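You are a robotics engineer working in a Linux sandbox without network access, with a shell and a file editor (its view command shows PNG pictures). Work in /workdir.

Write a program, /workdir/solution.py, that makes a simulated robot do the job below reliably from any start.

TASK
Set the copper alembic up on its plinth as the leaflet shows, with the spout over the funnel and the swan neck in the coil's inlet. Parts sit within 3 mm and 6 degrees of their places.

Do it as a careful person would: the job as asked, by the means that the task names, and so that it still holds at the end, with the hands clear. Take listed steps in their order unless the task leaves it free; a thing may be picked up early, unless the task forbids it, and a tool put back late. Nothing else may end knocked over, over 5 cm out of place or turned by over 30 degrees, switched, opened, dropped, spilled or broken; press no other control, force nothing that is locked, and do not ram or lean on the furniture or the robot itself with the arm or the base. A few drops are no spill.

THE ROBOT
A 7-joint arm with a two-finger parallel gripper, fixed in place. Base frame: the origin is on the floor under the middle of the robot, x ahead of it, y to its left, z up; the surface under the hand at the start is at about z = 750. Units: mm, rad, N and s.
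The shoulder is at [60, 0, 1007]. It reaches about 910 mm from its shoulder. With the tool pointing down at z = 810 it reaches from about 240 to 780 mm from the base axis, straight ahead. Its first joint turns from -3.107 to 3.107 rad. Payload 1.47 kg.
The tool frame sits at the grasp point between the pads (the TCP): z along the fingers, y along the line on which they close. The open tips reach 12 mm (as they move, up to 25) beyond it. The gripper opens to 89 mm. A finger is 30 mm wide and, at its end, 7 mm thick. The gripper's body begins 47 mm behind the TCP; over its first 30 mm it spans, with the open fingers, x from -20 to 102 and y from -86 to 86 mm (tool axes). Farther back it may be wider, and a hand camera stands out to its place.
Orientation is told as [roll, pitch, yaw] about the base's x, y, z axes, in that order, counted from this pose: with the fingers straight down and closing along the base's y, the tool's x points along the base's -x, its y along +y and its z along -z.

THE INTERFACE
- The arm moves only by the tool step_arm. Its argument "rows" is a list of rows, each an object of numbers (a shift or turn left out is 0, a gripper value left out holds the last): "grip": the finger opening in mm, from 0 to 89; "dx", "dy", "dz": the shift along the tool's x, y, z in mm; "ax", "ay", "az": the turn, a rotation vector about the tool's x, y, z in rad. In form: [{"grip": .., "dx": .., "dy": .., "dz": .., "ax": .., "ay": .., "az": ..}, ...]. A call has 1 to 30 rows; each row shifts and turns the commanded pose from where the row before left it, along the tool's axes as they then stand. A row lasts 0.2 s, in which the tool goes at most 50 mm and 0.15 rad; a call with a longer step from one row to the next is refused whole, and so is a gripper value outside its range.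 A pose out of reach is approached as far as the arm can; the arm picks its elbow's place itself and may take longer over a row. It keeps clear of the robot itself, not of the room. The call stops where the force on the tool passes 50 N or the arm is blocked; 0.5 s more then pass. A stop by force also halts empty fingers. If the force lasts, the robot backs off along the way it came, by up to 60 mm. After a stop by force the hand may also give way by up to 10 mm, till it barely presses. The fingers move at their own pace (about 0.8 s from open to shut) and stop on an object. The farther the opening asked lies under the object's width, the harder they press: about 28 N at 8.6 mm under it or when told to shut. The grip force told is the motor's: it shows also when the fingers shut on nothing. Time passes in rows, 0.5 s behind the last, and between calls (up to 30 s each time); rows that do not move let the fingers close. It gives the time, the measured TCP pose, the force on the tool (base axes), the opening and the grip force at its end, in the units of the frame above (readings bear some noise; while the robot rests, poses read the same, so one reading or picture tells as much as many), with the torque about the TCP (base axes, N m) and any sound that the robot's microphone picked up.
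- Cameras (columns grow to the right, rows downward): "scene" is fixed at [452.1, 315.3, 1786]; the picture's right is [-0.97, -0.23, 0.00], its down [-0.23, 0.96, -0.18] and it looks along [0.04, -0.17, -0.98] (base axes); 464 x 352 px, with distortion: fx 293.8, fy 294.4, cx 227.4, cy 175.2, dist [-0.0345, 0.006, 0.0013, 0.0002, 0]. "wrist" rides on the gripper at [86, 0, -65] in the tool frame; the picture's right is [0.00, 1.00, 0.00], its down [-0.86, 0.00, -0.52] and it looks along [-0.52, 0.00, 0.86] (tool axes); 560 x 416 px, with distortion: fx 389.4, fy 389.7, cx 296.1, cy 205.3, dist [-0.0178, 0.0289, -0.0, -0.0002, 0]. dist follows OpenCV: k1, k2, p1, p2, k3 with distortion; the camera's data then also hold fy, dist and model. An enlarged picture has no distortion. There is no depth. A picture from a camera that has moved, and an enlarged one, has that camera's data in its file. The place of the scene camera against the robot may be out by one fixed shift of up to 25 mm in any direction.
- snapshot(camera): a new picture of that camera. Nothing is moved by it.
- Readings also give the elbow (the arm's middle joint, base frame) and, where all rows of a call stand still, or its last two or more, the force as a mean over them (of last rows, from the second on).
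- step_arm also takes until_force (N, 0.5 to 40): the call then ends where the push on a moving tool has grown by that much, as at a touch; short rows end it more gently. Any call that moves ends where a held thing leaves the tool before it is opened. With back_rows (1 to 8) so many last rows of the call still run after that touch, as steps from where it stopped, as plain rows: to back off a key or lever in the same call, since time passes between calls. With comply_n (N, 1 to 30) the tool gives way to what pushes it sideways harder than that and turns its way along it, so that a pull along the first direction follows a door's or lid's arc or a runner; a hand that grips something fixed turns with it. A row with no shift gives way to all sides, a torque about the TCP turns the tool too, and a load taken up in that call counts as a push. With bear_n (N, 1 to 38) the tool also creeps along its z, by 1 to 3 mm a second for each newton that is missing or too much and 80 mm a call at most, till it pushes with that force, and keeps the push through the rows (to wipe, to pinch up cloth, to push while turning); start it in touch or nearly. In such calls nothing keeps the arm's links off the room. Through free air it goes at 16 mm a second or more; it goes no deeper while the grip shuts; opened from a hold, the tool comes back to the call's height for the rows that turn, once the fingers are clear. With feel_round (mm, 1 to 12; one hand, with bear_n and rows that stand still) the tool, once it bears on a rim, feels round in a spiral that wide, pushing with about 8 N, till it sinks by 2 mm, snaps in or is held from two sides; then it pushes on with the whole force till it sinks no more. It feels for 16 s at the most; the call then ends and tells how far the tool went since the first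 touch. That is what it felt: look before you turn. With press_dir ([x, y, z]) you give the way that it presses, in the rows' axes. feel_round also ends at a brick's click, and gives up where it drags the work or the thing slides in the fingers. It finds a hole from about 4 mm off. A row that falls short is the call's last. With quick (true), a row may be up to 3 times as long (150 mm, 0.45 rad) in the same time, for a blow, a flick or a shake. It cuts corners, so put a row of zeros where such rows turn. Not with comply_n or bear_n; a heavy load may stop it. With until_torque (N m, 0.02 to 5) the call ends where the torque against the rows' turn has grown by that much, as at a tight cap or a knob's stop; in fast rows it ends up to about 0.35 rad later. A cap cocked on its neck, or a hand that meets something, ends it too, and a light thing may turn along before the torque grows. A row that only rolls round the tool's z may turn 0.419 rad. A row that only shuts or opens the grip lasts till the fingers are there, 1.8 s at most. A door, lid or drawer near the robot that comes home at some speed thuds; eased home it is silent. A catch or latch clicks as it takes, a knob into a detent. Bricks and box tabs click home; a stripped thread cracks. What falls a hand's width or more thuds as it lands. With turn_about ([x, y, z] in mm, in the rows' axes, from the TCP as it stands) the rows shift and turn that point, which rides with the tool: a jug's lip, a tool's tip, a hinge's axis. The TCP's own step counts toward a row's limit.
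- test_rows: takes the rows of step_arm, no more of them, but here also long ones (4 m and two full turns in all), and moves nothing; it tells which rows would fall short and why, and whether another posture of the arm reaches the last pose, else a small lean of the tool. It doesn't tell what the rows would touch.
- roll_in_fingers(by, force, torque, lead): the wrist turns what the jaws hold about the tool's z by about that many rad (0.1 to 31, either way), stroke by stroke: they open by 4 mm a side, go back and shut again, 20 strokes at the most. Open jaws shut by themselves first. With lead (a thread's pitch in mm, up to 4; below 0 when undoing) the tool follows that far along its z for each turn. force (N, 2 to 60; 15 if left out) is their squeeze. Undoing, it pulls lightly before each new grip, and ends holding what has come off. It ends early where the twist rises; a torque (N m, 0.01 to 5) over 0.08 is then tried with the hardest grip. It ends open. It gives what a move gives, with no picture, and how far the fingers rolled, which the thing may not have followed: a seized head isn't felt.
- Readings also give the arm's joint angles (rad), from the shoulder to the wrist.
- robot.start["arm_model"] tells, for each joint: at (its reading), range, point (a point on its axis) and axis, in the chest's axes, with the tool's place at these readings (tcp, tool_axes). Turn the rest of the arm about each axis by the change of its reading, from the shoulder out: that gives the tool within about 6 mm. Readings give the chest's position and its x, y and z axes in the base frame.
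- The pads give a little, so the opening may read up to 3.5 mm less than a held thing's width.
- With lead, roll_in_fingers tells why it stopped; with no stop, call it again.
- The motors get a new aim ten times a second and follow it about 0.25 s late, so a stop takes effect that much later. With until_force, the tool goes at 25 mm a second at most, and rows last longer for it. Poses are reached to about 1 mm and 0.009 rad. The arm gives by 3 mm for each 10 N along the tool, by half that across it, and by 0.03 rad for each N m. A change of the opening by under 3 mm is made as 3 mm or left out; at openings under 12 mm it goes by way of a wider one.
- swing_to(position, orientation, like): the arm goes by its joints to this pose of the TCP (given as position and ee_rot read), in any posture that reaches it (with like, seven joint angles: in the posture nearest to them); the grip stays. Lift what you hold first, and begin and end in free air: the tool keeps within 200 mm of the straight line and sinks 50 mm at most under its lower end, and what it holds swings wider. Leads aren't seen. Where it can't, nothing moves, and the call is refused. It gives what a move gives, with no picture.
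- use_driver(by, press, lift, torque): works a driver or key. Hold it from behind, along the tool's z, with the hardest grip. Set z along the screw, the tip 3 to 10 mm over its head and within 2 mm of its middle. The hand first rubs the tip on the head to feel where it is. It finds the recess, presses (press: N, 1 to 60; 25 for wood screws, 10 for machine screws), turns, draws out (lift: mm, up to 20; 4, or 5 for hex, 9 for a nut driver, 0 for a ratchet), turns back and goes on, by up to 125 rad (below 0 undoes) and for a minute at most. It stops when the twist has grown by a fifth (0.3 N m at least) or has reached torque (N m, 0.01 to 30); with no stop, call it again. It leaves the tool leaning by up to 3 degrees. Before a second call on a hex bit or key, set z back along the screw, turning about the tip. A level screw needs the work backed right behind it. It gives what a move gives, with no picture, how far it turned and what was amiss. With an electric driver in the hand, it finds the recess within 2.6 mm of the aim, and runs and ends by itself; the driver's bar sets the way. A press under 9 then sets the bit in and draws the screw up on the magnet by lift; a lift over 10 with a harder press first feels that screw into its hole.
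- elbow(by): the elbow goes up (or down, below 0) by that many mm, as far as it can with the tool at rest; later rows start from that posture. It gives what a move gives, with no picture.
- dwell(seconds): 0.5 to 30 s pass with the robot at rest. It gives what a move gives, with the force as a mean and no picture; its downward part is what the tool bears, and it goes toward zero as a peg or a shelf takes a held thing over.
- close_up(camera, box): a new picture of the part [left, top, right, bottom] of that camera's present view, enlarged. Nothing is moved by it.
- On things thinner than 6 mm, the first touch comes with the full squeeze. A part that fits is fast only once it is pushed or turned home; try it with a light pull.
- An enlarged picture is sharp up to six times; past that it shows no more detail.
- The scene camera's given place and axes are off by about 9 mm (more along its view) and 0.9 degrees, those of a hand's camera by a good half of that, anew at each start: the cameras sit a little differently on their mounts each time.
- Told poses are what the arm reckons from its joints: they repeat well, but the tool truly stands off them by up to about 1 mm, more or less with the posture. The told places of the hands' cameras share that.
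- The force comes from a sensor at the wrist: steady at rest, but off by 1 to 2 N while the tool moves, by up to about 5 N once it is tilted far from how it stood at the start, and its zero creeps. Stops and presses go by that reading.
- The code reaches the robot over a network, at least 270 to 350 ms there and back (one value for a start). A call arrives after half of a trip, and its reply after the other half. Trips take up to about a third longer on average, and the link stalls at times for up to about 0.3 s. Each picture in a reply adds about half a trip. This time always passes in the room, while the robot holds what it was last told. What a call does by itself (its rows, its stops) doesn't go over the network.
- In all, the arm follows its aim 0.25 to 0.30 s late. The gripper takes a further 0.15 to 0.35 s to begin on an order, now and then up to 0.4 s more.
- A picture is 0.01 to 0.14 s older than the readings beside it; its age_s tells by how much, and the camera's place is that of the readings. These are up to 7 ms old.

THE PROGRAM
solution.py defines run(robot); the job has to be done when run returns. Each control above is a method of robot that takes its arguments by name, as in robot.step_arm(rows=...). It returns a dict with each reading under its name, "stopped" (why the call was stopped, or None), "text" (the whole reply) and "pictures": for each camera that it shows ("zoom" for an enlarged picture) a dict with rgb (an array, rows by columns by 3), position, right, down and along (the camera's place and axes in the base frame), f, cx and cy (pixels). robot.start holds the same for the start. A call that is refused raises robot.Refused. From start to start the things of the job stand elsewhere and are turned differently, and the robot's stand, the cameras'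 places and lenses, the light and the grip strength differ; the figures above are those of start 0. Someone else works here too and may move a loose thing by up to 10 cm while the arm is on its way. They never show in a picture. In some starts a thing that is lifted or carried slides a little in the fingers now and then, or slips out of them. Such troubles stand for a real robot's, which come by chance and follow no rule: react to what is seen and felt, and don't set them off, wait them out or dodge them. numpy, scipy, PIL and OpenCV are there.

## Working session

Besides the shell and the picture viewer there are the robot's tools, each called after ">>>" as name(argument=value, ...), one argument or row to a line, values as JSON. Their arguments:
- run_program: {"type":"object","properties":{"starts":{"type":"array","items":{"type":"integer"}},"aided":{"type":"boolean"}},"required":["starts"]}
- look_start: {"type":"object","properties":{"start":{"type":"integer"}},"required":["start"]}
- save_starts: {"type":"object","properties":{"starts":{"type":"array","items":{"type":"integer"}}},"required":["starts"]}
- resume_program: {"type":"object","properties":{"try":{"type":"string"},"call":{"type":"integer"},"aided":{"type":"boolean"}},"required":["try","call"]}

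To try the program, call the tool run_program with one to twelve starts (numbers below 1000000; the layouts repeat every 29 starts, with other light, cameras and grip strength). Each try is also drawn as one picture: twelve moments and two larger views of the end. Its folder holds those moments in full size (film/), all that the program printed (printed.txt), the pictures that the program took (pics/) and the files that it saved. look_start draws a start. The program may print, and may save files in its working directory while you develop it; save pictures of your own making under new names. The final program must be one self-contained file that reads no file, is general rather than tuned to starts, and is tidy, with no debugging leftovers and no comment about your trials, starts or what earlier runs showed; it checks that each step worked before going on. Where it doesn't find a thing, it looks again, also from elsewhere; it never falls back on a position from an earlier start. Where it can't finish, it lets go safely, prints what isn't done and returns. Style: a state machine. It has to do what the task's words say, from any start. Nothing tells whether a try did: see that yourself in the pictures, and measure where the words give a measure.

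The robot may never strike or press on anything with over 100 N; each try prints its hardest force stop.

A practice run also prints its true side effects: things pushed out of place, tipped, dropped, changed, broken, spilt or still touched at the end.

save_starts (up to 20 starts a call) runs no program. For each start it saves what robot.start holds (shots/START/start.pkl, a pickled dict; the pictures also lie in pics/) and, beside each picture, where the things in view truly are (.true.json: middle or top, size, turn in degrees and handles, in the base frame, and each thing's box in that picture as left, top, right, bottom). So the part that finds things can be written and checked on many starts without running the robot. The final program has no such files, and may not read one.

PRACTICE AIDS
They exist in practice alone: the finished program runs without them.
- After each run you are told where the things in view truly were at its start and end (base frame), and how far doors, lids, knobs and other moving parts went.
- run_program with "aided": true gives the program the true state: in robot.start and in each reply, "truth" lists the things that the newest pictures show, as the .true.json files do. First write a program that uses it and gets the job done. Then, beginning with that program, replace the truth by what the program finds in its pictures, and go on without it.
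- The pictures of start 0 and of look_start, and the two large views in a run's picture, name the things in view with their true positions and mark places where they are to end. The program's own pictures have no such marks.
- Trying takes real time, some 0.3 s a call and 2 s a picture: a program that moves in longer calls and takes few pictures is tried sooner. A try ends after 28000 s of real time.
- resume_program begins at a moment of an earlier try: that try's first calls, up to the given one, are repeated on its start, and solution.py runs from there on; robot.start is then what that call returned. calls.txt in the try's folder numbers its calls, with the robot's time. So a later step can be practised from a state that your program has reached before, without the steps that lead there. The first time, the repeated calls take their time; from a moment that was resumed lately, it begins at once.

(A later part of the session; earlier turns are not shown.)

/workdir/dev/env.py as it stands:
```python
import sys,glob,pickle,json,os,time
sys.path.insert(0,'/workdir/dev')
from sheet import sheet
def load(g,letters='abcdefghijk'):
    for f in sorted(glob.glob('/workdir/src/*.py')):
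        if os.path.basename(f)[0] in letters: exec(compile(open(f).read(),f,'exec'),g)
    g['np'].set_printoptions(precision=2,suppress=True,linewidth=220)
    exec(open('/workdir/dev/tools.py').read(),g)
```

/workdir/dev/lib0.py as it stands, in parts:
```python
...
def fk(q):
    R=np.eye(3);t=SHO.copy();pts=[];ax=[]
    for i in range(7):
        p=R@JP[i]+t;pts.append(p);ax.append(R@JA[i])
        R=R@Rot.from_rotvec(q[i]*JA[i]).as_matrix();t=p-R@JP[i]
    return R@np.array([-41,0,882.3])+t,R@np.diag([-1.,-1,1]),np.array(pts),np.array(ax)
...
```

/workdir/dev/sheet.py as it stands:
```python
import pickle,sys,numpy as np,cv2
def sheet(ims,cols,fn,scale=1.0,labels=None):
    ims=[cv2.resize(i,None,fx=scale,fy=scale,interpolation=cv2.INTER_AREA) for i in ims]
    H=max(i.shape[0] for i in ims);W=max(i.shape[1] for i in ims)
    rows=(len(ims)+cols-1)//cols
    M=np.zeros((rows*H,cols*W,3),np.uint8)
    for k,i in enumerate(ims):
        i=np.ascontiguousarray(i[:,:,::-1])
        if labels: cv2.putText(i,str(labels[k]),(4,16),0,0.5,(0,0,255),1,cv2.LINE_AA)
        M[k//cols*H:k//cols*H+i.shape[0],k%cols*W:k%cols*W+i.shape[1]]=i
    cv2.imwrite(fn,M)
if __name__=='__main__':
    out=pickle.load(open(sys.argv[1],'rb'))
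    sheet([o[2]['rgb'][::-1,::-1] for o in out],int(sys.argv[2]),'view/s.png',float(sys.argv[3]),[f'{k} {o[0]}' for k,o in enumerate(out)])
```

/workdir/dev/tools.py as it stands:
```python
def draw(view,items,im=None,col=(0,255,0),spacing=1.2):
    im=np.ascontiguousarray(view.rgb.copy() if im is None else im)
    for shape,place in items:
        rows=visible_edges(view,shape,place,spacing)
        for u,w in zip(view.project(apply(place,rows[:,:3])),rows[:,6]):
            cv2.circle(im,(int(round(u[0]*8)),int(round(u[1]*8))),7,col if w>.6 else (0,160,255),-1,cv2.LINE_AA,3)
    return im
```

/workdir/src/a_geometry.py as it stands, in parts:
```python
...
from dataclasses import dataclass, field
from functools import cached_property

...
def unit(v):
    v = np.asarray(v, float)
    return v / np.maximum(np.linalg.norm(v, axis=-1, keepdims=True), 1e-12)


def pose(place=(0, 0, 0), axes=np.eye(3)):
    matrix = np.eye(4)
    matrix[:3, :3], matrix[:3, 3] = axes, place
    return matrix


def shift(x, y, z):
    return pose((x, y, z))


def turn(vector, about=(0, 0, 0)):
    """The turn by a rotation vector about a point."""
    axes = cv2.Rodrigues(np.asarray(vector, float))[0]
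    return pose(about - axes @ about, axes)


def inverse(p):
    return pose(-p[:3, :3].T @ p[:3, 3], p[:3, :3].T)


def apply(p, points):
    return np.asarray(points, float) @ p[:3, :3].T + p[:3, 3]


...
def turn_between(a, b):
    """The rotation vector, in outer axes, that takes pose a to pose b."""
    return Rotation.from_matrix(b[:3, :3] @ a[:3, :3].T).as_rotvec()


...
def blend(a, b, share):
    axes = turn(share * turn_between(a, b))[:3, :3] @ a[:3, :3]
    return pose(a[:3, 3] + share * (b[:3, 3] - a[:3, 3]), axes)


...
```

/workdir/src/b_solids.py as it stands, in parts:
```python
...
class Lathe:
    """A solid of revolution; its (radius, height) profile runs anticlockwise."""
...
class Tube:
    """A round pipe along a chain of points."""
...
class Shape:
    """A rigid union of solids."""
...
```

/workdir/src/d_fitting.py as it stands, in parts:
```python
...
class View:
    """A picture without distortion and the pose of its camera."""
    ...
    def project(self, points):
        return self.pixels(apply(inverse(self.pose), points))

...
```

View /workdir/view/s.png

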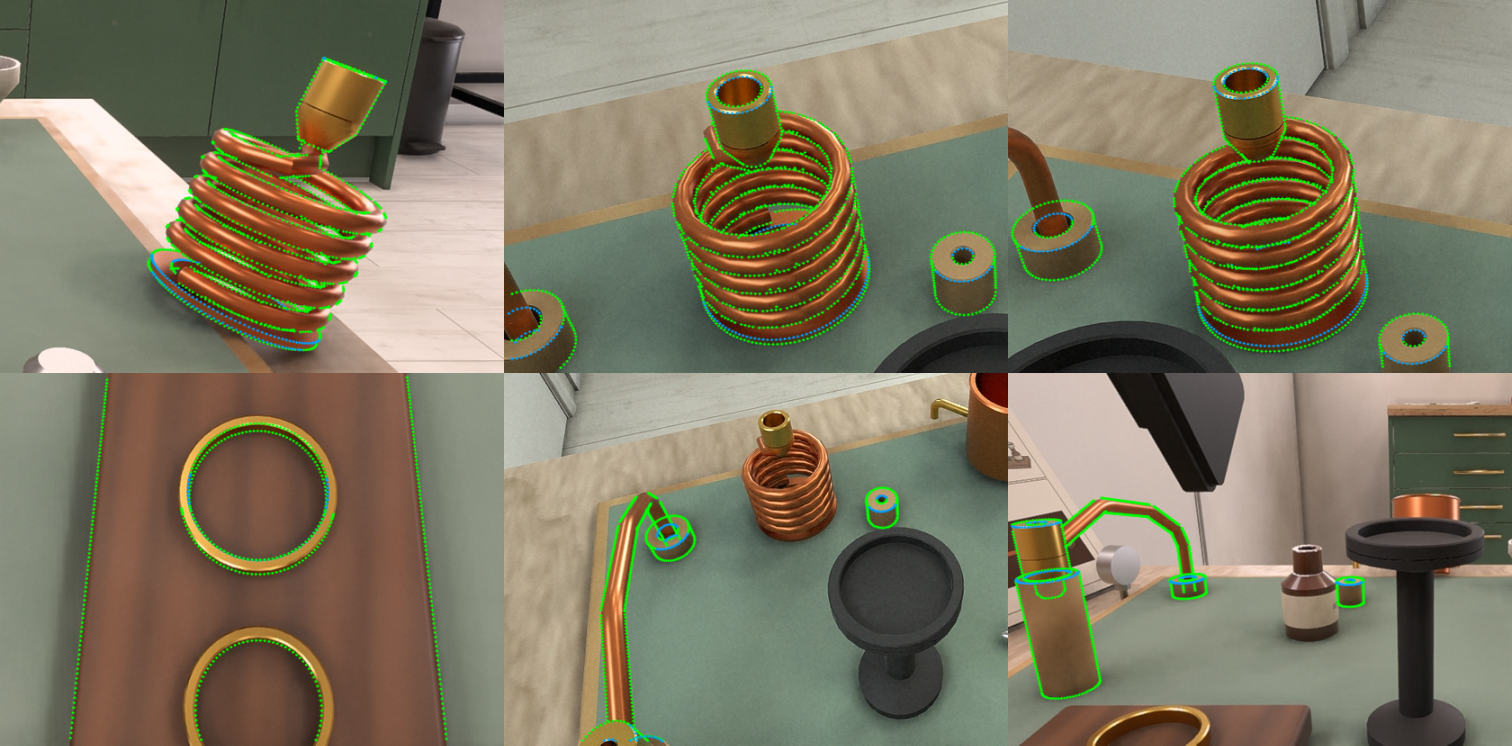

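```bash
cd /workdir
cat > src/c_kit.py <<'E'
# ------------------------------------------------------------------- the kit
# A part's frame has its origin in the middle of its foot and z up its axis.
# The plinth's frame lies in its top: x runs from the still towards the phial,
# y away from the front. All sizes are those of the kit itself.

COPPER, BRASS, IRON, STEEL, AMBER, WALNUT, BEECH, PAPER = (
    "copper", "brass", "iron", "steel", "amber", "walnut", "beech", "paper")
MAT_Z, TABLE_Z = -14.0, -23.0
STILL_X, COOLER_X, PHIAL_X = -90.0, 50.0, 108.0


def hoop(inner, outer, low, high):
    return [(inner, low), (outer, low), (outer, high), (inner, high)]


def holder(x, y, bore, radius, height):
    return Lathe([(0, 0), (radius, 0), (radius, height), (bore, height), (bore, 1), (0, 1)],
                 BEECH, shift(x, y, MAT_Z))


def worm():
    angle = np.linspace(0, 5.07 * 2 * np.pi, 122)
    helix = np.c_[21.45 * np.cos(angle), 21.45 * np.sin(angle), 5.9 + 1.213 * angle]
    return np.r_[helix, [(8, 8, 47), (1, 1, 48.6), (0, 0, 52)]]


PLINTH = Shape(
    Box((-139.6, -49.6, MAT_Z + 1), (139.6, 49.6, -1), WALNUT),
    *(Lathe(hoop(bore, bore + 2.8, 0, height), BRASS, shift(x, 0, 0)) for x, bore, height in (
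        (STILL_X, 20.8, 4.9), (STILL_X, 29.7, 5.85), (COOLER_X, 20.8, 5.85), (PHIAL_X, 16.75, 5.8))))
HOLDERS = Shape(holder(104.5, -160, 5.0, 11, 15.7), holder(300, -45, 2.95, 9, 15.7),
                holder(180, 75, 6.5, 12, 55.8), holder(320, 75, 5.5, 11.5, 11.6))
BOARD = Shape(Box((-370, -215, TABLE_Z), (370, 120, MAT_Z), BEECH))
LEAFLET = Shape(Box((-210, -1, 0), (210, 1, 315), PAPER, turn(-0.6 * X)))
LEAFLET_PLACE = shift(190, 172, TABLE_Z)


@dataclass
class Grip:
    """Where the pads take a part: a line of contact and the width across it."""
    middle: tuple
    half: float
    width: float
    line: tuple = (0, 0, 1)
    across: tuple = None
    cost: float = 0.0


@dataclass
class Part:
    """A part, its seat on the plinth and how deep it sinks into what bears it."""
    name: str
    shape: Shape
    grips: list
    seat: np.ndarray
    sink: float
    bearers: tuple = ()
    round: bool = True
    stand: np.ndarray = None


PARTS = {part.name: part for part in (
    Part("burner", Shape(Lathe(
        [(0, 0), (18.3, 0), (19.9, 1.3), (19.9, 20), (7, 27), (7, 34), (3, 34), (2.5, 41), (0, 41)], BRASS)),
        [Grip((0, 0, 13.5), 6.5, 40)], shift(STILL_X, 0, 0), 5),
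    Part("stove ring", Shape(
        Lathe([(25.9, 0), (28.2, 0), (28.95, 0.9), (28.95, 11.9), (25.9, 11.9)], IRON),
        Lathe(hoop(25.9, 28.95, 40.25, 51.7), IRON),
        *(Box((26.25, -4, 12), (28.75, 4, 40), IRON, turn(k * np.pi / 3 * Z)) for k in range(6))),
        [Grip((0, 0, 46), 6, 58)], shift(STILL_X, 0, 0), 6),
    Part("boiler", Shape(Lathe(
        [(0, 0), (23.8, 0), (25.4, 1.3), (25.4, 4.9), (32.7, 4.9), (39.8, 12.7), (42.5, 24), (41.1, 36.4),
         (33.1, 46.8), (23.95, 53.1), (23.95, 65), (24.95, 66), (23.95, 67), (21.3, 67), (21.3, 52), (0, 52)],
        COPPER)),
        [Grip((0, 0, 61), 6, 49)], shift(STILL_X, 0, 47), 5, ("stove ring",)),
    Part("column", Shape(Lathe(
        [(18.3, 0), (20.2, 0), (20.2, 7.7), (24.97, 7.7), (24.97, 10.5), (23.97, 11.6), (23.97, 46),
         (24.97, 46.9), (23.97, 47.9), (21.3, 47.9), (21.3, 10), (18.3, 10)], COPPER)),
        [Grip((0, 0, 37), 11, 49)], shift(STILL_X, 0, 106), 8, ("boiler",)),
    Part("sieve", Shape(Lathe(
        [(0, 0), (19.6, 0), (20.65, 1.2), (20.65, 2.95), (2.95, 2.95), (2.95, 42), (6, 42), (6, 53), (4, 55),
         (0, 55)], STEEL)),
        [Grip((0, 0, 47.5), 5.5, 12)], shift(STILL_X, 0, 116), 38, ("column",)),
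    Part("helmet", Shape(Lathe(
        [(17, 0), (19.8, 0), (20.7, 1), (20.7, 6.8), (23.9, 6.8), (27.9, 14.3), (28.95, 23.3), (25, 34.8),
         (15.85, 44), (9.45, 51), (9, 60), (6.05, 60), (6.05, 42), (17, 25)], COPPER)),
        [Grip((0, 0, 56), 4, 18, cost=0.3), Grip((0, 0, 22), 6, 57)], shift(STILL_X, 0, 147), 7, ("column",)),
    Part("pedestal", Shape(Lathe(
        [(0, 0), (19, 0), (19.9, 1), (19.9, 7), (6.85, 13), (6.85, 72), (24.85, 78), (24.85, 85.7),
         (20.6, 85.7), (20.6, 81), (0, 81)], IRON)),
        [Grip((0, 0, 82), 4, 50), Grip((0, 0, 50), 15, 14, cost=0.3)], shift(COOLER_X, 0, 0), 6),
    Part("phial", Shape(Lathe(
        [(0, 0), (14.4, 0), (16, 1.3), (16, 32), (8.47, 37.8), (8.47, 51.5), (8, 52), (5.3, 52), (5.3, 35),
         (0, 35)], AMBER, stripes=[(16, 8.8), (16, 27.9)])),
        [Grip((0, 0, 24), 8, 32), Grip((0, 0, 45.5), 6, 17, cost=0.2)], shift(PHIAL_X, 0, 0), 6),
    Part("funnel", Shape(Lathe(
        [(0, 0), (3, 0), (4.48, 2.2), (4.48, 12), (8, 12), (8, 14), (7, 14), (16, 26), (16, 34), (14.4, 34),
         (14.4, 27), (4, 14.5), (0, 14.5)], STEEL)),
        [Grip((0, 0, 30), 4, 32)], shift(PHIAL_X, 0, 40), 12, ("phial",), stand=shift(104.5, -160, MAT_Z + 4)),
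    Part("bucket", Shape(
        Lathe([(0, 0), (18.8, 0), (20.1, 1), (20.1, 5.1), (27.85, 5.1), (27.85, 60.2), (28.75, 61), (27.85, 62),
               (25.2, 62), (25.2, 8), (0, 8)], COPPER),
        Tube([(27, 0, 21.8), (52, 0, 20), (56, 0, 18.5), (58, 0, 14), (58, 0, 5)], 2.75, BRASS)),
        [Grip((0, 0, 51), 11, 56)], shift(COOLER_X, 0, 81), 5, ("pedestal",), round=False),
    Part("coil", Shape(
        Lathe([(18.3, 0), (23.1, 0), (24.3, 0.9), (24.3, 3), (18.3, 3)], COPPER),
        Lathe([(0, 51.4), (4.2, 51.4), (7.96, 58.5), (7.96, 73.5), (7.4, 74), (5.5, 74), (5.5, 62), (0, 62)],
              BRASS),
        Tube(worm(), 2.8, COPPER)),
        [Grip((0, 0, 67), 7, 16)], shift(COOLER_X, 0, 89), 54, ("bucket",), round=False),
    Part("swan neck", Shape(
        Lathe([(0, 46), (4, 46), (5.4, 48), (5.4, 56), (9, 56), (9, 79.8), (3.4, 79.8), (3.4, 65), (0, 65)], BRASS),
        Tube([(8, 0, 68), (50, 0, 79.7), (100, 0, 68), (132.3, 0, 49), (140, 0, 36.6), (140, 0, 0)], 3.8, COPPER)),
        [Grip((0, 0, 70), 10, 18, across=(0, 1, 0))], shift(STILL_X, 0, 151), 12, ("helmet", "coil"),
        round=False, stand=shift(180, 75, MAT_Z)),
    Part("thermometer", Shape(
        Lathe([(0, 0), (1.4, 0), (2.48, 1.9), (2.48, 13), (5, 13), (5, 19), (0, 19)], STEEL),
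        Lathe([(0, -6), (13.96, -6), (13.96, 6), (0, 6)], STEEL, shift(0, 0, 31) @ turn(np.pi / 2 * X))),
        [Grip((0, 0, 31), 6, 28, line=(0, 1, 0), across=(1, 0, 0))], shift(STILL_X, 0, 218), 13,
        ("swan neck",), round=False, stand=shift(300, -45, MAT_Z + 3)),
)}
E
cat > src/e_robot.py <<'E'
# ------------------------------------------------------- the hand and the arm

OPEN = 89.0
TOOL_AT_REST = np.diag([-1.0, 1.0, -1.0])
CAMERA = pose((86, 0, -65), np.array([[0, 1, 0], -unit((0.856, 0, 0.517)), unit((-0.517, 0, 0.856))]).T)
SHOULDER = np.array([60.0, 0.0, 1007.0])
UPPER_ARM, FOREARM, WRIST = (52.5, 293.0), (-77.5, 342.5), (76.0, 246.8)


def fingertip(gap):
    """How far the tips stand beyond the TCP; the fingers swing on 55 mm links."""
    return np.sqrt(55 ** 2 - (gap / 2 - 9) ** 2) - 30


@cache
def hand_boxes(gap):
    tip, pad = fingertip(gap), gap / 2
    boxes = [Box((-21, -52, -80), (21, 52, -47)), Box((-40, -52, -155), (40, 52, -75)),
             Box((58, -28, -112), (122, 28, -48)), Box((30, -20, -155), (105, 20, -100))]
    for side in (-1, 1):
        boxes += [Box((-16, side * pad, tip - 38), (16, side * (pad + 7), tip)),
                  Box((-16, side * (pad + 4), tip - 38), (16, side * (pad + 13), tip - 19)),
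                  Box((-18, side * (pad + 3), tip - 58), (18, side * (pad + 24), tip - 34)),
                  Box((-18, side * (pad - 8), -80), (18, side * (pad + 38), tip - 50))]
    return Shape(*boxes)


def hand(gap):
    return hand_boxes(round(float(gap)))


def solve_arm(tools):
    """Joint angles with the elbow up for tool poses, the room left to the limits, and the arm's joints."""
    tools = np.asarray(tools).reshape(-1, 4, 4)
    along, place = tools[:, :3, 2], tools[:, :3, 3] - SHOULDER
    upper, fore = np.hypot(*UPPER_ARM), np.hypot(*FOREARM)
    forearm = unit(unit(place * (1, 1, 0)) - 0.3 * Z)
    for _ in range(25):
        hinge = unit(np.cross(forearm, along))
        inward = np.cross(hinge, along)
        wrist = place - WRIST[1] * along + WRIST[0] * inward
        span, outward = np.linalg.norm(wrist, axis=1), unit(wrist * (1, 1, 0))
        bend = np.arccos(np.clip((span ** 2 - upper ** 2 - fore ** 2) / (2 * upper * fore), -1, 1))
        lean = np.arccos(wrist[:, 2] / span) - np.arctan2(fore * np.sin(bend), upper + fore * np.cos(bend))
        pitch = lean + bend - np.arctan2(*FOREARM)
        before = forearm
        forearm = unit(0.3 * forearm + np.sin(pitch)[:, None] * outward + np.cos(pitch)[:, None] * Z)
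    level = np.cross(Z, outward)
    shoulder = lean - np.arctan2(*UPPER_ARM)

    def dot(a, b):
        return (a * b).sum(1)

    joints = np.c_[np.arctan2(outward[:, 1], outward[:, 0]), shoulder, 0 * span, pitch - shoulder,
                   np.arctan2(-dot(hinge, np.cross(level, forearm)), dot(hinge, level)),
                   np.arccos(np.clip(dot(forearm, along), -1, 1)),
                   np.arctan2(-dot(tools[:, :3, 0], hinge), -dot(tools[:, :3, 0], inward))]
    room = np.min([(upper + fore - 6 - span) / 60, 3.0 - joints[:, 3], 1.9 - np.abs(joints[:, 4]),
                   joints[:, 5] - 0.3, 2.8 - joints[:, 5], 2.85 - np.abs(joints[:, 6]),
                   (np.hypot(*wrist[:, :2].T) - 130) / 100, 1 - 200 * np.linalg.norm(forearm - before, axis=1)],
                  axis=0)
    elbow = upper * (np.sin(lean)[:, None] * outward + np.cos(lean)[:, None] * Z)
    return joints, room, SHOULDER + np.stack([elbow, wrist, place - WRIST[1] * along, place - 170 * along], 1)


def tool_of(reading):
    return pose(reading["position"], Rotation.from_euler("xyz", reading["ee_rot"]).as_matrix() @ TOOL_AT_REST)


def rows_along(poses):
    """The step_arm rows that lead through a chain of tool poses."""
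    rows = []
    for a, b in itertools.pairwise(poses):
        step = inverse(a) @ b
        numbers = np.r_[step[:3, 3], turn_between(np.eye(4), step)]
        rows.append(dict(zip(("dx", "dy", "dz", "ax", "ay", "az"), map(float, numbers))))
    return rows
E
sed -i 's/from functools import cached_property/from functools import cache, cached_property/' src/a_geometry.py
cat > dev/build.py <<'E'
import sys,glob,os
letters=sys.argv[1];out='\n\n'.join(open(f).read() for f in sorted(glob.glob('/workdir/src/*.py')) if os.path.basename(f)[0] in letters)
for f in sys.argv[2:]: out+='\n\n'+open(f).read()
open('/workdir/solution.py','w').write(out)
E
cat > dev/x1.py <<'E'
import pickle
def run(robot):
    log=[];pics=[]
    def eul(t): return [float(v) for v in Rotation.from_matrix(t[:3,:3]@TOOL_AT_REST.T).as_euler('xyz')]
    def swing(t): return robot.swing_to(position=[float(v) for v in t[:3,3]],orientation=eul(t),like=[float(v) for v in solve_arm(t)[0][0]])
    def go(a,b,step=40,**k):
        n=int(np.ceil(max(np.linalg.norm(a[:3,3]-b[:3,3])/step,np.linalg.norm(turn_between(a,b))/.14,1)))
        return robot.step_arm(rows=rows_along([blend(a,b,i/n) for i in range(n+1)]),**k)
    def note(tag,r,cmd):
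        c=robot.snapshot(camera='wrist')['pictures']['wrist'];v=View(c)
        log.append((tag,cmd,tool_of(r),v.told@inverse(CAMERA),r['joint angles'],r['ft_force'],r['time_s'],r['finger_gap'],r['stopped'],r['text']))
    down=pose((0,0,0),TOOL_AT_REST)
    T=lambda p,yaw:pose(p)@turn(yaw*Z)@down
    cmd=T((500,0,1150),np.pi/2);r=swing(cmd);note('swing',r,cmd)
    for tag,t in (('side',T((500,0,1150),np.pi/2)@turn(X*1.2)),('side2',T((500,0,1150),np.pi/2)@turn(Y*1.2))):
        r=go(cmd,t);cmd=t;note(tag,r,cmd)
        c=robot.snapshot(camera='scene')['pictures']['scene'];u=View(c).project(apply(cmd,(20,0,-90)))
        pics.append((robot.close_up(camera='scene',box=[int(u[0]-130),int(u[1]-98),int(u[0]+130),int(u[1]+98)])['pictures']['zoom'],tool_of(r),r['joint angles']))
    t=T((490,60,1000),np.pi/2);r=go(cmd,t);cmd=t;note('back',r,cmd)
    t=T((490,60,850),np.pi/2);r=go(cmd,t);cmd=t;note('down',r,cmd)
    r=robot.dwell(seconds=1);note('dwell',r,cmd)
    r=robot.step_arm(rows=[{}]);note('zero',r,cmd)
    for d in [(.3,0,0)]*4+[(-.3,0,0)]*4+[(0,.3,0)]*4+[(0,-.3,0)]*4+[(0,0,-2)]*3+[(0,0,2)]*2+[(3,0,0),(-3,0,0),(0,3,0),(0,-3,0)]:
        t=pose(d)@cmd;r=go(cmd,t);cmd=t;note(str(d),r,cmd)
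    for g in (89,60,30):
        r=robot.step_arm(rows=[dict(grip=g)]);note('grip',r,cmd)
        t=T((490,60,759+fingertip(g)+8),np.pi/2);r=go(cmd,t);cmd=t;note('near',r,cmd)
        r=go(cmd,shift(0,0,-14)@cmd,step=1,until_force=3);note('touch%d'%g,r,cmd)
        r=robot.dwell(seconds=.5);note('dwell',r,cmd)
        cmd=tool_of(r);t=shift(0,0,20)@cmd;r=go(cmd,t);cmd=t;note('up',r,cmd)
    pickle.dump((log,pics),open('out.pkl','wb'))
E
python3 dev/build.py abcde dev/x1.py; python3 - <<'E'
import sys;sys.path.insert(0,'dev')
from env import *
load(globals(),'abcde')
import lib0
rng=np.random.default_rng(0);e=[]
for i in range(500):
    t=pose((rng.uniform(300,850),rng.uniform(-400,400),rng.uniform(780,1200)))@turn(np.r_[rng.normal(0,.5,2),0])@turn(Z*rng.uniform(-3,3))@pose(axes=TOOL_AT_REST)
    q,room,_=solve_arm(t)
    if room[0]>0: p,R,_,_=lib0.fk(q[0]);e.append((np.linalg.norm(p-t[:3,3]),np.abs(R-t[:3,:3]).max()))
print(len(e),np.max(e,0),np.median(e,0))
E
```

```text
290 [0. 0.] [0. 0.]
```

>>> run_program(
  starts=[3],
  aided=true,
)

```text
start 3: the program ran to its end; ended at 95 s after 98 calls; force stops 0; side effects: none; picture: runs/009_start3/film.png
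truly, at the start (base frame, mm): spirit burner middle [856.0, 120.0, 770.0], turned -178.0 degrees; stove ring middle [422.0, 379.0, 783.0], turned 161.0 degrees; copper boiler middle [580.0, 319.0, 792.0], turned 14.0 degrees; copper column middle [371.0, 38.0, 779.0], turned 40.0 degrees; petal sieve middle [597.0, 218.0, 786.0], turned -121.0 degrees; onion helmet middle [457.0, 145.0, 789.0], turned -115.0 degrees; cooler pedestal middle [612.0, -330.0, 802.0], turned -3.0 degrees; receiver phial middle [408.0, -63.0, 785.0], turned 7.0 degrees; phial funnel middle [370.0, 232.0, 767.0], turned -164.0 degrees; cooling bucket middle [503.0, -235.0, 790.0], turned 174.0 degrees; cooling coil middle [406.0, -186.0, 796.0], turned -144.0 degrees; swan neck pipe middle [679.0, -248.0, 801.0], turned -90.0 degrees; dial thermometer middle [464.0, -370.0, 765.0], turned -173.0 degrees; alembic kit board middle [556.0, 0.0, 783.0], turned -90.0 degrees; walnut plinth middle [603.0, 0.0, 769.0], turned -90.0 degrees
truly, at the end (base frame, mm): spirit burner middle [856.0, 120.0, 770.0], turned -178.0 degrees; stove ring middle [422.0, 379.0, 783.0], turned 161.0 degrees; copper boiler middle [580.0, 319.0, 792.0], turned 14.0 degrees; copper column middle [371.0, 38.0, 779.0], turned 40.0 degrees; petal sieve middle [597.0, 218.0, 786.0], turned -121.0 degrees; onion helmet middle [457.0, 145.0, 789.0], turned -115.0 degrees; cooler pedestal middle [612.0, -330.0, 802.0], turned -3.0 degrees; receiver phial middle [408.0, -63.0, 785.0], turned 7.0 degrees; phial funnel middle [370.0, 232.0, 767.0], turned -164.0 degrees; cooling bucket middle [503.0, -235.0, 790.0], turned 174.0 degrees; cooling coil middle [406.0, -186.0, 796.0], turned -144.0 degrees; swan neck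 pipe middle [679.0, -248.0, 801.0], turned -90.0 degrees; dial thermometer middle [464.0, -370.0, 765.0], turned -173.0 degrees; alembic kit board middle [556.0, 0.0, 783.0], turned -90.0 degrees; walnut plinth middle [604.0, 0.0, 769.0], turned -90.0 degrees
```

```bash
cd /workdir; python3 - <<'E'
import sys;sys.path.insert(0,'dev')
from env import *
load(globals(),'abcde')
log,pics=pickle.load(open(sorted(glob.glob('runs/*start3/out.pkl'))[-1],'rb'))
for tag,cmd,rd,cam,q,f,t,g,st,text in log:
    print(f'{tag:13}',rd[:3,3]-cmd[:3,3],cam[:3,3]-cmd[:3,3],(turn_between(cmd,cam)*1000).round(),f[2],(g,round(rd[2,3]-759-fingertip(g),1),st) if tag[:4] in('touc','dwel','grip') else '')
print([l for l in log if l[0]=='touch60'][0][-1][:300])
ims=[]
for c,t,q in pics:
    v=View(c);ims.append(draw(v,[(hand(89),t)],spacing=3))
sheet(ims,2,'view/s.png',1.6)
E
```

```text
swing         [0.  0.  0.1] [-1.07 -0.53 -0.08] [ 3. -1.  0.] 0.1 
side          [0.3 0.4 0.4] [-0.45 -0.44  0.52] [1. 3. 1.] -0.6 
side2         [-0.2  0.1  0.4] [-1.56 -0.26  0.86] [-2. -4.  0.] 0.4 
back          [ 0.  -0.3  0. ] [-0.86 -1.03  0.23] [-2. -0. -5.] 0.1 
down          [0.5 0.6 0.3] [-0.86 -0.33 -0.27] [-2.  0. -4.] 0.3 
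dwell         [0.2 0.4 0.3] [-0.82 -0.44 -0.18] [-2. -0. -4.] 0.2 (88.8, np.float64(79.2), None)
zero          [0.2 0.4 0.3] [-0.82 -0.44 -0.18] [-2. -0. -4.] 0.0 
(0.3, 0, 0)   [-0.1  0.4  0.3] [-1.12 -0.44 -0.18] [-2. -0. -4.] 0.1 
(0.3, 0, 0)   [-0.4  0.4  0.3] [-1.41 -0.44 -0.18] [-2. -0. -4.] -0.1 
(0.3, 0, 0)   [ 0.5 -0.6  0.4] [-0.52 -1.01  0.15] [-2. -0. -4.] -0.1 
(0.3, 0, 0)   [-0.  -0.5  0.3] [-0.83 -1.01  0.15] [-2. -0. -4.] 0.2 
(-0.3, 0, 0)  [ 0.3 -0.5  0.3] [-0.52 -1.01  0.15] [-2. -0. -4.] 0.1 
(-0.3, 0, 0)  [ 0.6 -0.5  0.3] [-0.22 -1.01  0.15] [-2. -0. -4.] 0.1 
(-0.3, 0, 0)  [-0.5  0.4  0.1] [-1.02 -0.22  0.15] [-2. -0. -4.] 0.3 
(-0.3, 0, 0)  [0.  0.2 0.1] [-0.72 -0.21  0.05] [-2. -0. -4.] 0.3 
(0, 0.3, 0)   [0.  0.  0.2] [-0.72 -0.51  0.05] [-2. -0. -4.] 0.1 
(0, 0.3, 0)   [ 0.  -0.3  0.2] [-0.72 -0.81  0.05] [-2. -0. -4.] 0.1 
(0, 0.3, 0)   [ 0.  -0.6  0.2] [-0.72 -1.11  0.05] [-2. -0. -4.] 0.1 
(0, 0.3, 0)   [0.  0.2 0.2] [-1.29 -0.45  0.11] [-2. -0. -5.] -0.1 
(0, -0.3, 0)  [0.1 0.4 0.2] [-1.18 -0.15  0.11] [-2. -0. -5.] 0.1 
(0, -0.3, 0)  [ 0.2 -0.5  0.3] [-1.13 -0.93  0.13] [-2. -0. -4.] 0.0 
(0, -0.3, 0)  [0.2 0.  0.3] [-1.13 -0.63  0.13] [-2. -0. -4.] -0.1 
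(0, -0.3, 0)  [0.2 0.2 0.2] [-1.14 -0.33  0.13] [-2. -0. -4.] 0.0 
(0, 0, -2)    [-0.1  0.1  0.3] [-1.03 -0.44  0.12] [-2.  0. -4.] -0.1 
(0, 0, -2)    [0.1 0.2 0.1] [-0.84 -0.43 -0.07] [-2.  0. -4.] -0.1 
(0, 0, -2)    [-0.1  0.2  0.2] [-0.92 -0.34  0.02] [-2. -0. -4.] 0.0 
(0, 0, 2)     [-0.2  0.4  0.6] [-1.07 -0.25  0.3 ] [-2. -1. -4.] 0.1 
(0, 0, 2)     [-0.5  0.3  0.1] [-1.42 -0.51  0.45] [-2. -0. -4.] 0.1 
(3, 0, 0)     [0.1 0.  0.4] [-1.3  -0.54  0.22] [-2. -0. -4.] 0.1 
(-3, 0, 0)    [-0.6  0.2  0.1] [-1.31 -0.27  0.08] [-3.  0. -5.] 0.0 
(0, 3, 0)     [ 0.3 -0.6  0.5] [-0.89 -1.02  0.04] [-2. -1. -4.] 0.0 
(0, -3, 0)    [-0.6  0.2  0.2] [-1.39 -0.44  0.22] [-2. -0. -5.] 0.3 
grip          [-0.5  0.3  0.3] [-1.38 -0.33  0.23] [-2. -0. -5.] 0.1 (88.8, np.float64(77.2), None)
near          [-0.2   0.5  -0.21] [-1.34  0.06 -0.1 ] [-2. -0. -4.] 0.3 
touch89       [ 0.    0.   -7.91] [-1.08 -0.62 -7.77] [-2. -0. -5.] 0.4 (88.8, np.float64(0.0), "stopped in row 10: the force on the tool changed by as much as was asked; the commanded pose now lies on the row's line, as far along as the tool got")
dwell         [ 0.1   0.1  -7.91] [-1.   -0.62 -7.77] [-2. -0. -5.] 0.2 (88.8, np.float64(0.0), None)
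up            [-0.2 -0.3  0.2] [-0.79 -0.66 -0.21] [-0. -0. -1.] 0.0 
grip          [-0.1  0.  -0.1] [-1.06 -0.64 -0.08] [-0. -0.  3.] -0.1 (59.9, np.float64(11.1), None)
near          [0.1  0.1  0.17] [-1.01 -0.44 -0.01] [-2.  0. -0.] 0.1 
touch60       [-0.3   0.1  -7.53] [-1.27 -0.23 -7.6 ] [-2. -0. -0.] 0.5 (59.9, np.float64(0.4), "stopped in row 10: the force on the tool changed by as much as was asked; the commanded pose now lies on the row's line, as far along as the tool got")
dwell         [-0.2   0.1  -7.53] [-1.17 -0.23 -7.5 ] [-2. -0. -0.] 0.1 (59.9, np.float64(0.4), None)
up            [-0.2 -0.4 -0.1] [-1.27 -0.95 -0.19] [-0. -0. -1.] -0.1 
grip          [-0.1 -0.3 -0.3] [-1.18 -0.84 -0.28] [-0. -0. -1.] 0.2 (30.0, np.float64(16.3), None)
near          [ 0.1  -0.2  -0.37] [-1.26 -0.64 -0.35] [-2.  0. -1.] 0.0 
touch30       [ 0.1   0.1  -7.57] [-0.77 -0.14 -7.66] [-2. -0. -0.] 0.3 (30.0, np.float64(0.4), "stopped in row 10: the force on the tool changed by as much as was asked; the commanded pose now lies on the row's line, as far along as the tool got")
dwell         [ 0.1   0.2  -7.57] [-0.78 -0.14 -7.66] [-2. -0. -0.] 0.2 (30.0, np.float64(0.4), None)
up            [-0.7 -0.3 -0.1] [-1.65 -0.81 -0.15] [ 0. -0. -2.] 0.2 
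time_s: 80.7
position: [489.7, 60.1, 780.3]
ee_rot: [0.0, 0.002, 1.572]
ft_force: [-0.3, -0.1, 0.5]
torque: [0.01, -0.05, 0.0]
finger_gap: 59.9
gripper_force: 0.2
joint angles: [-0.405, 0.26, 0.529, 2.375, -0.25, 0.555, 1.892]
elbow: [180.1, -23.2, 1279.2]
joints allow a turn about the tool's z of: 
```

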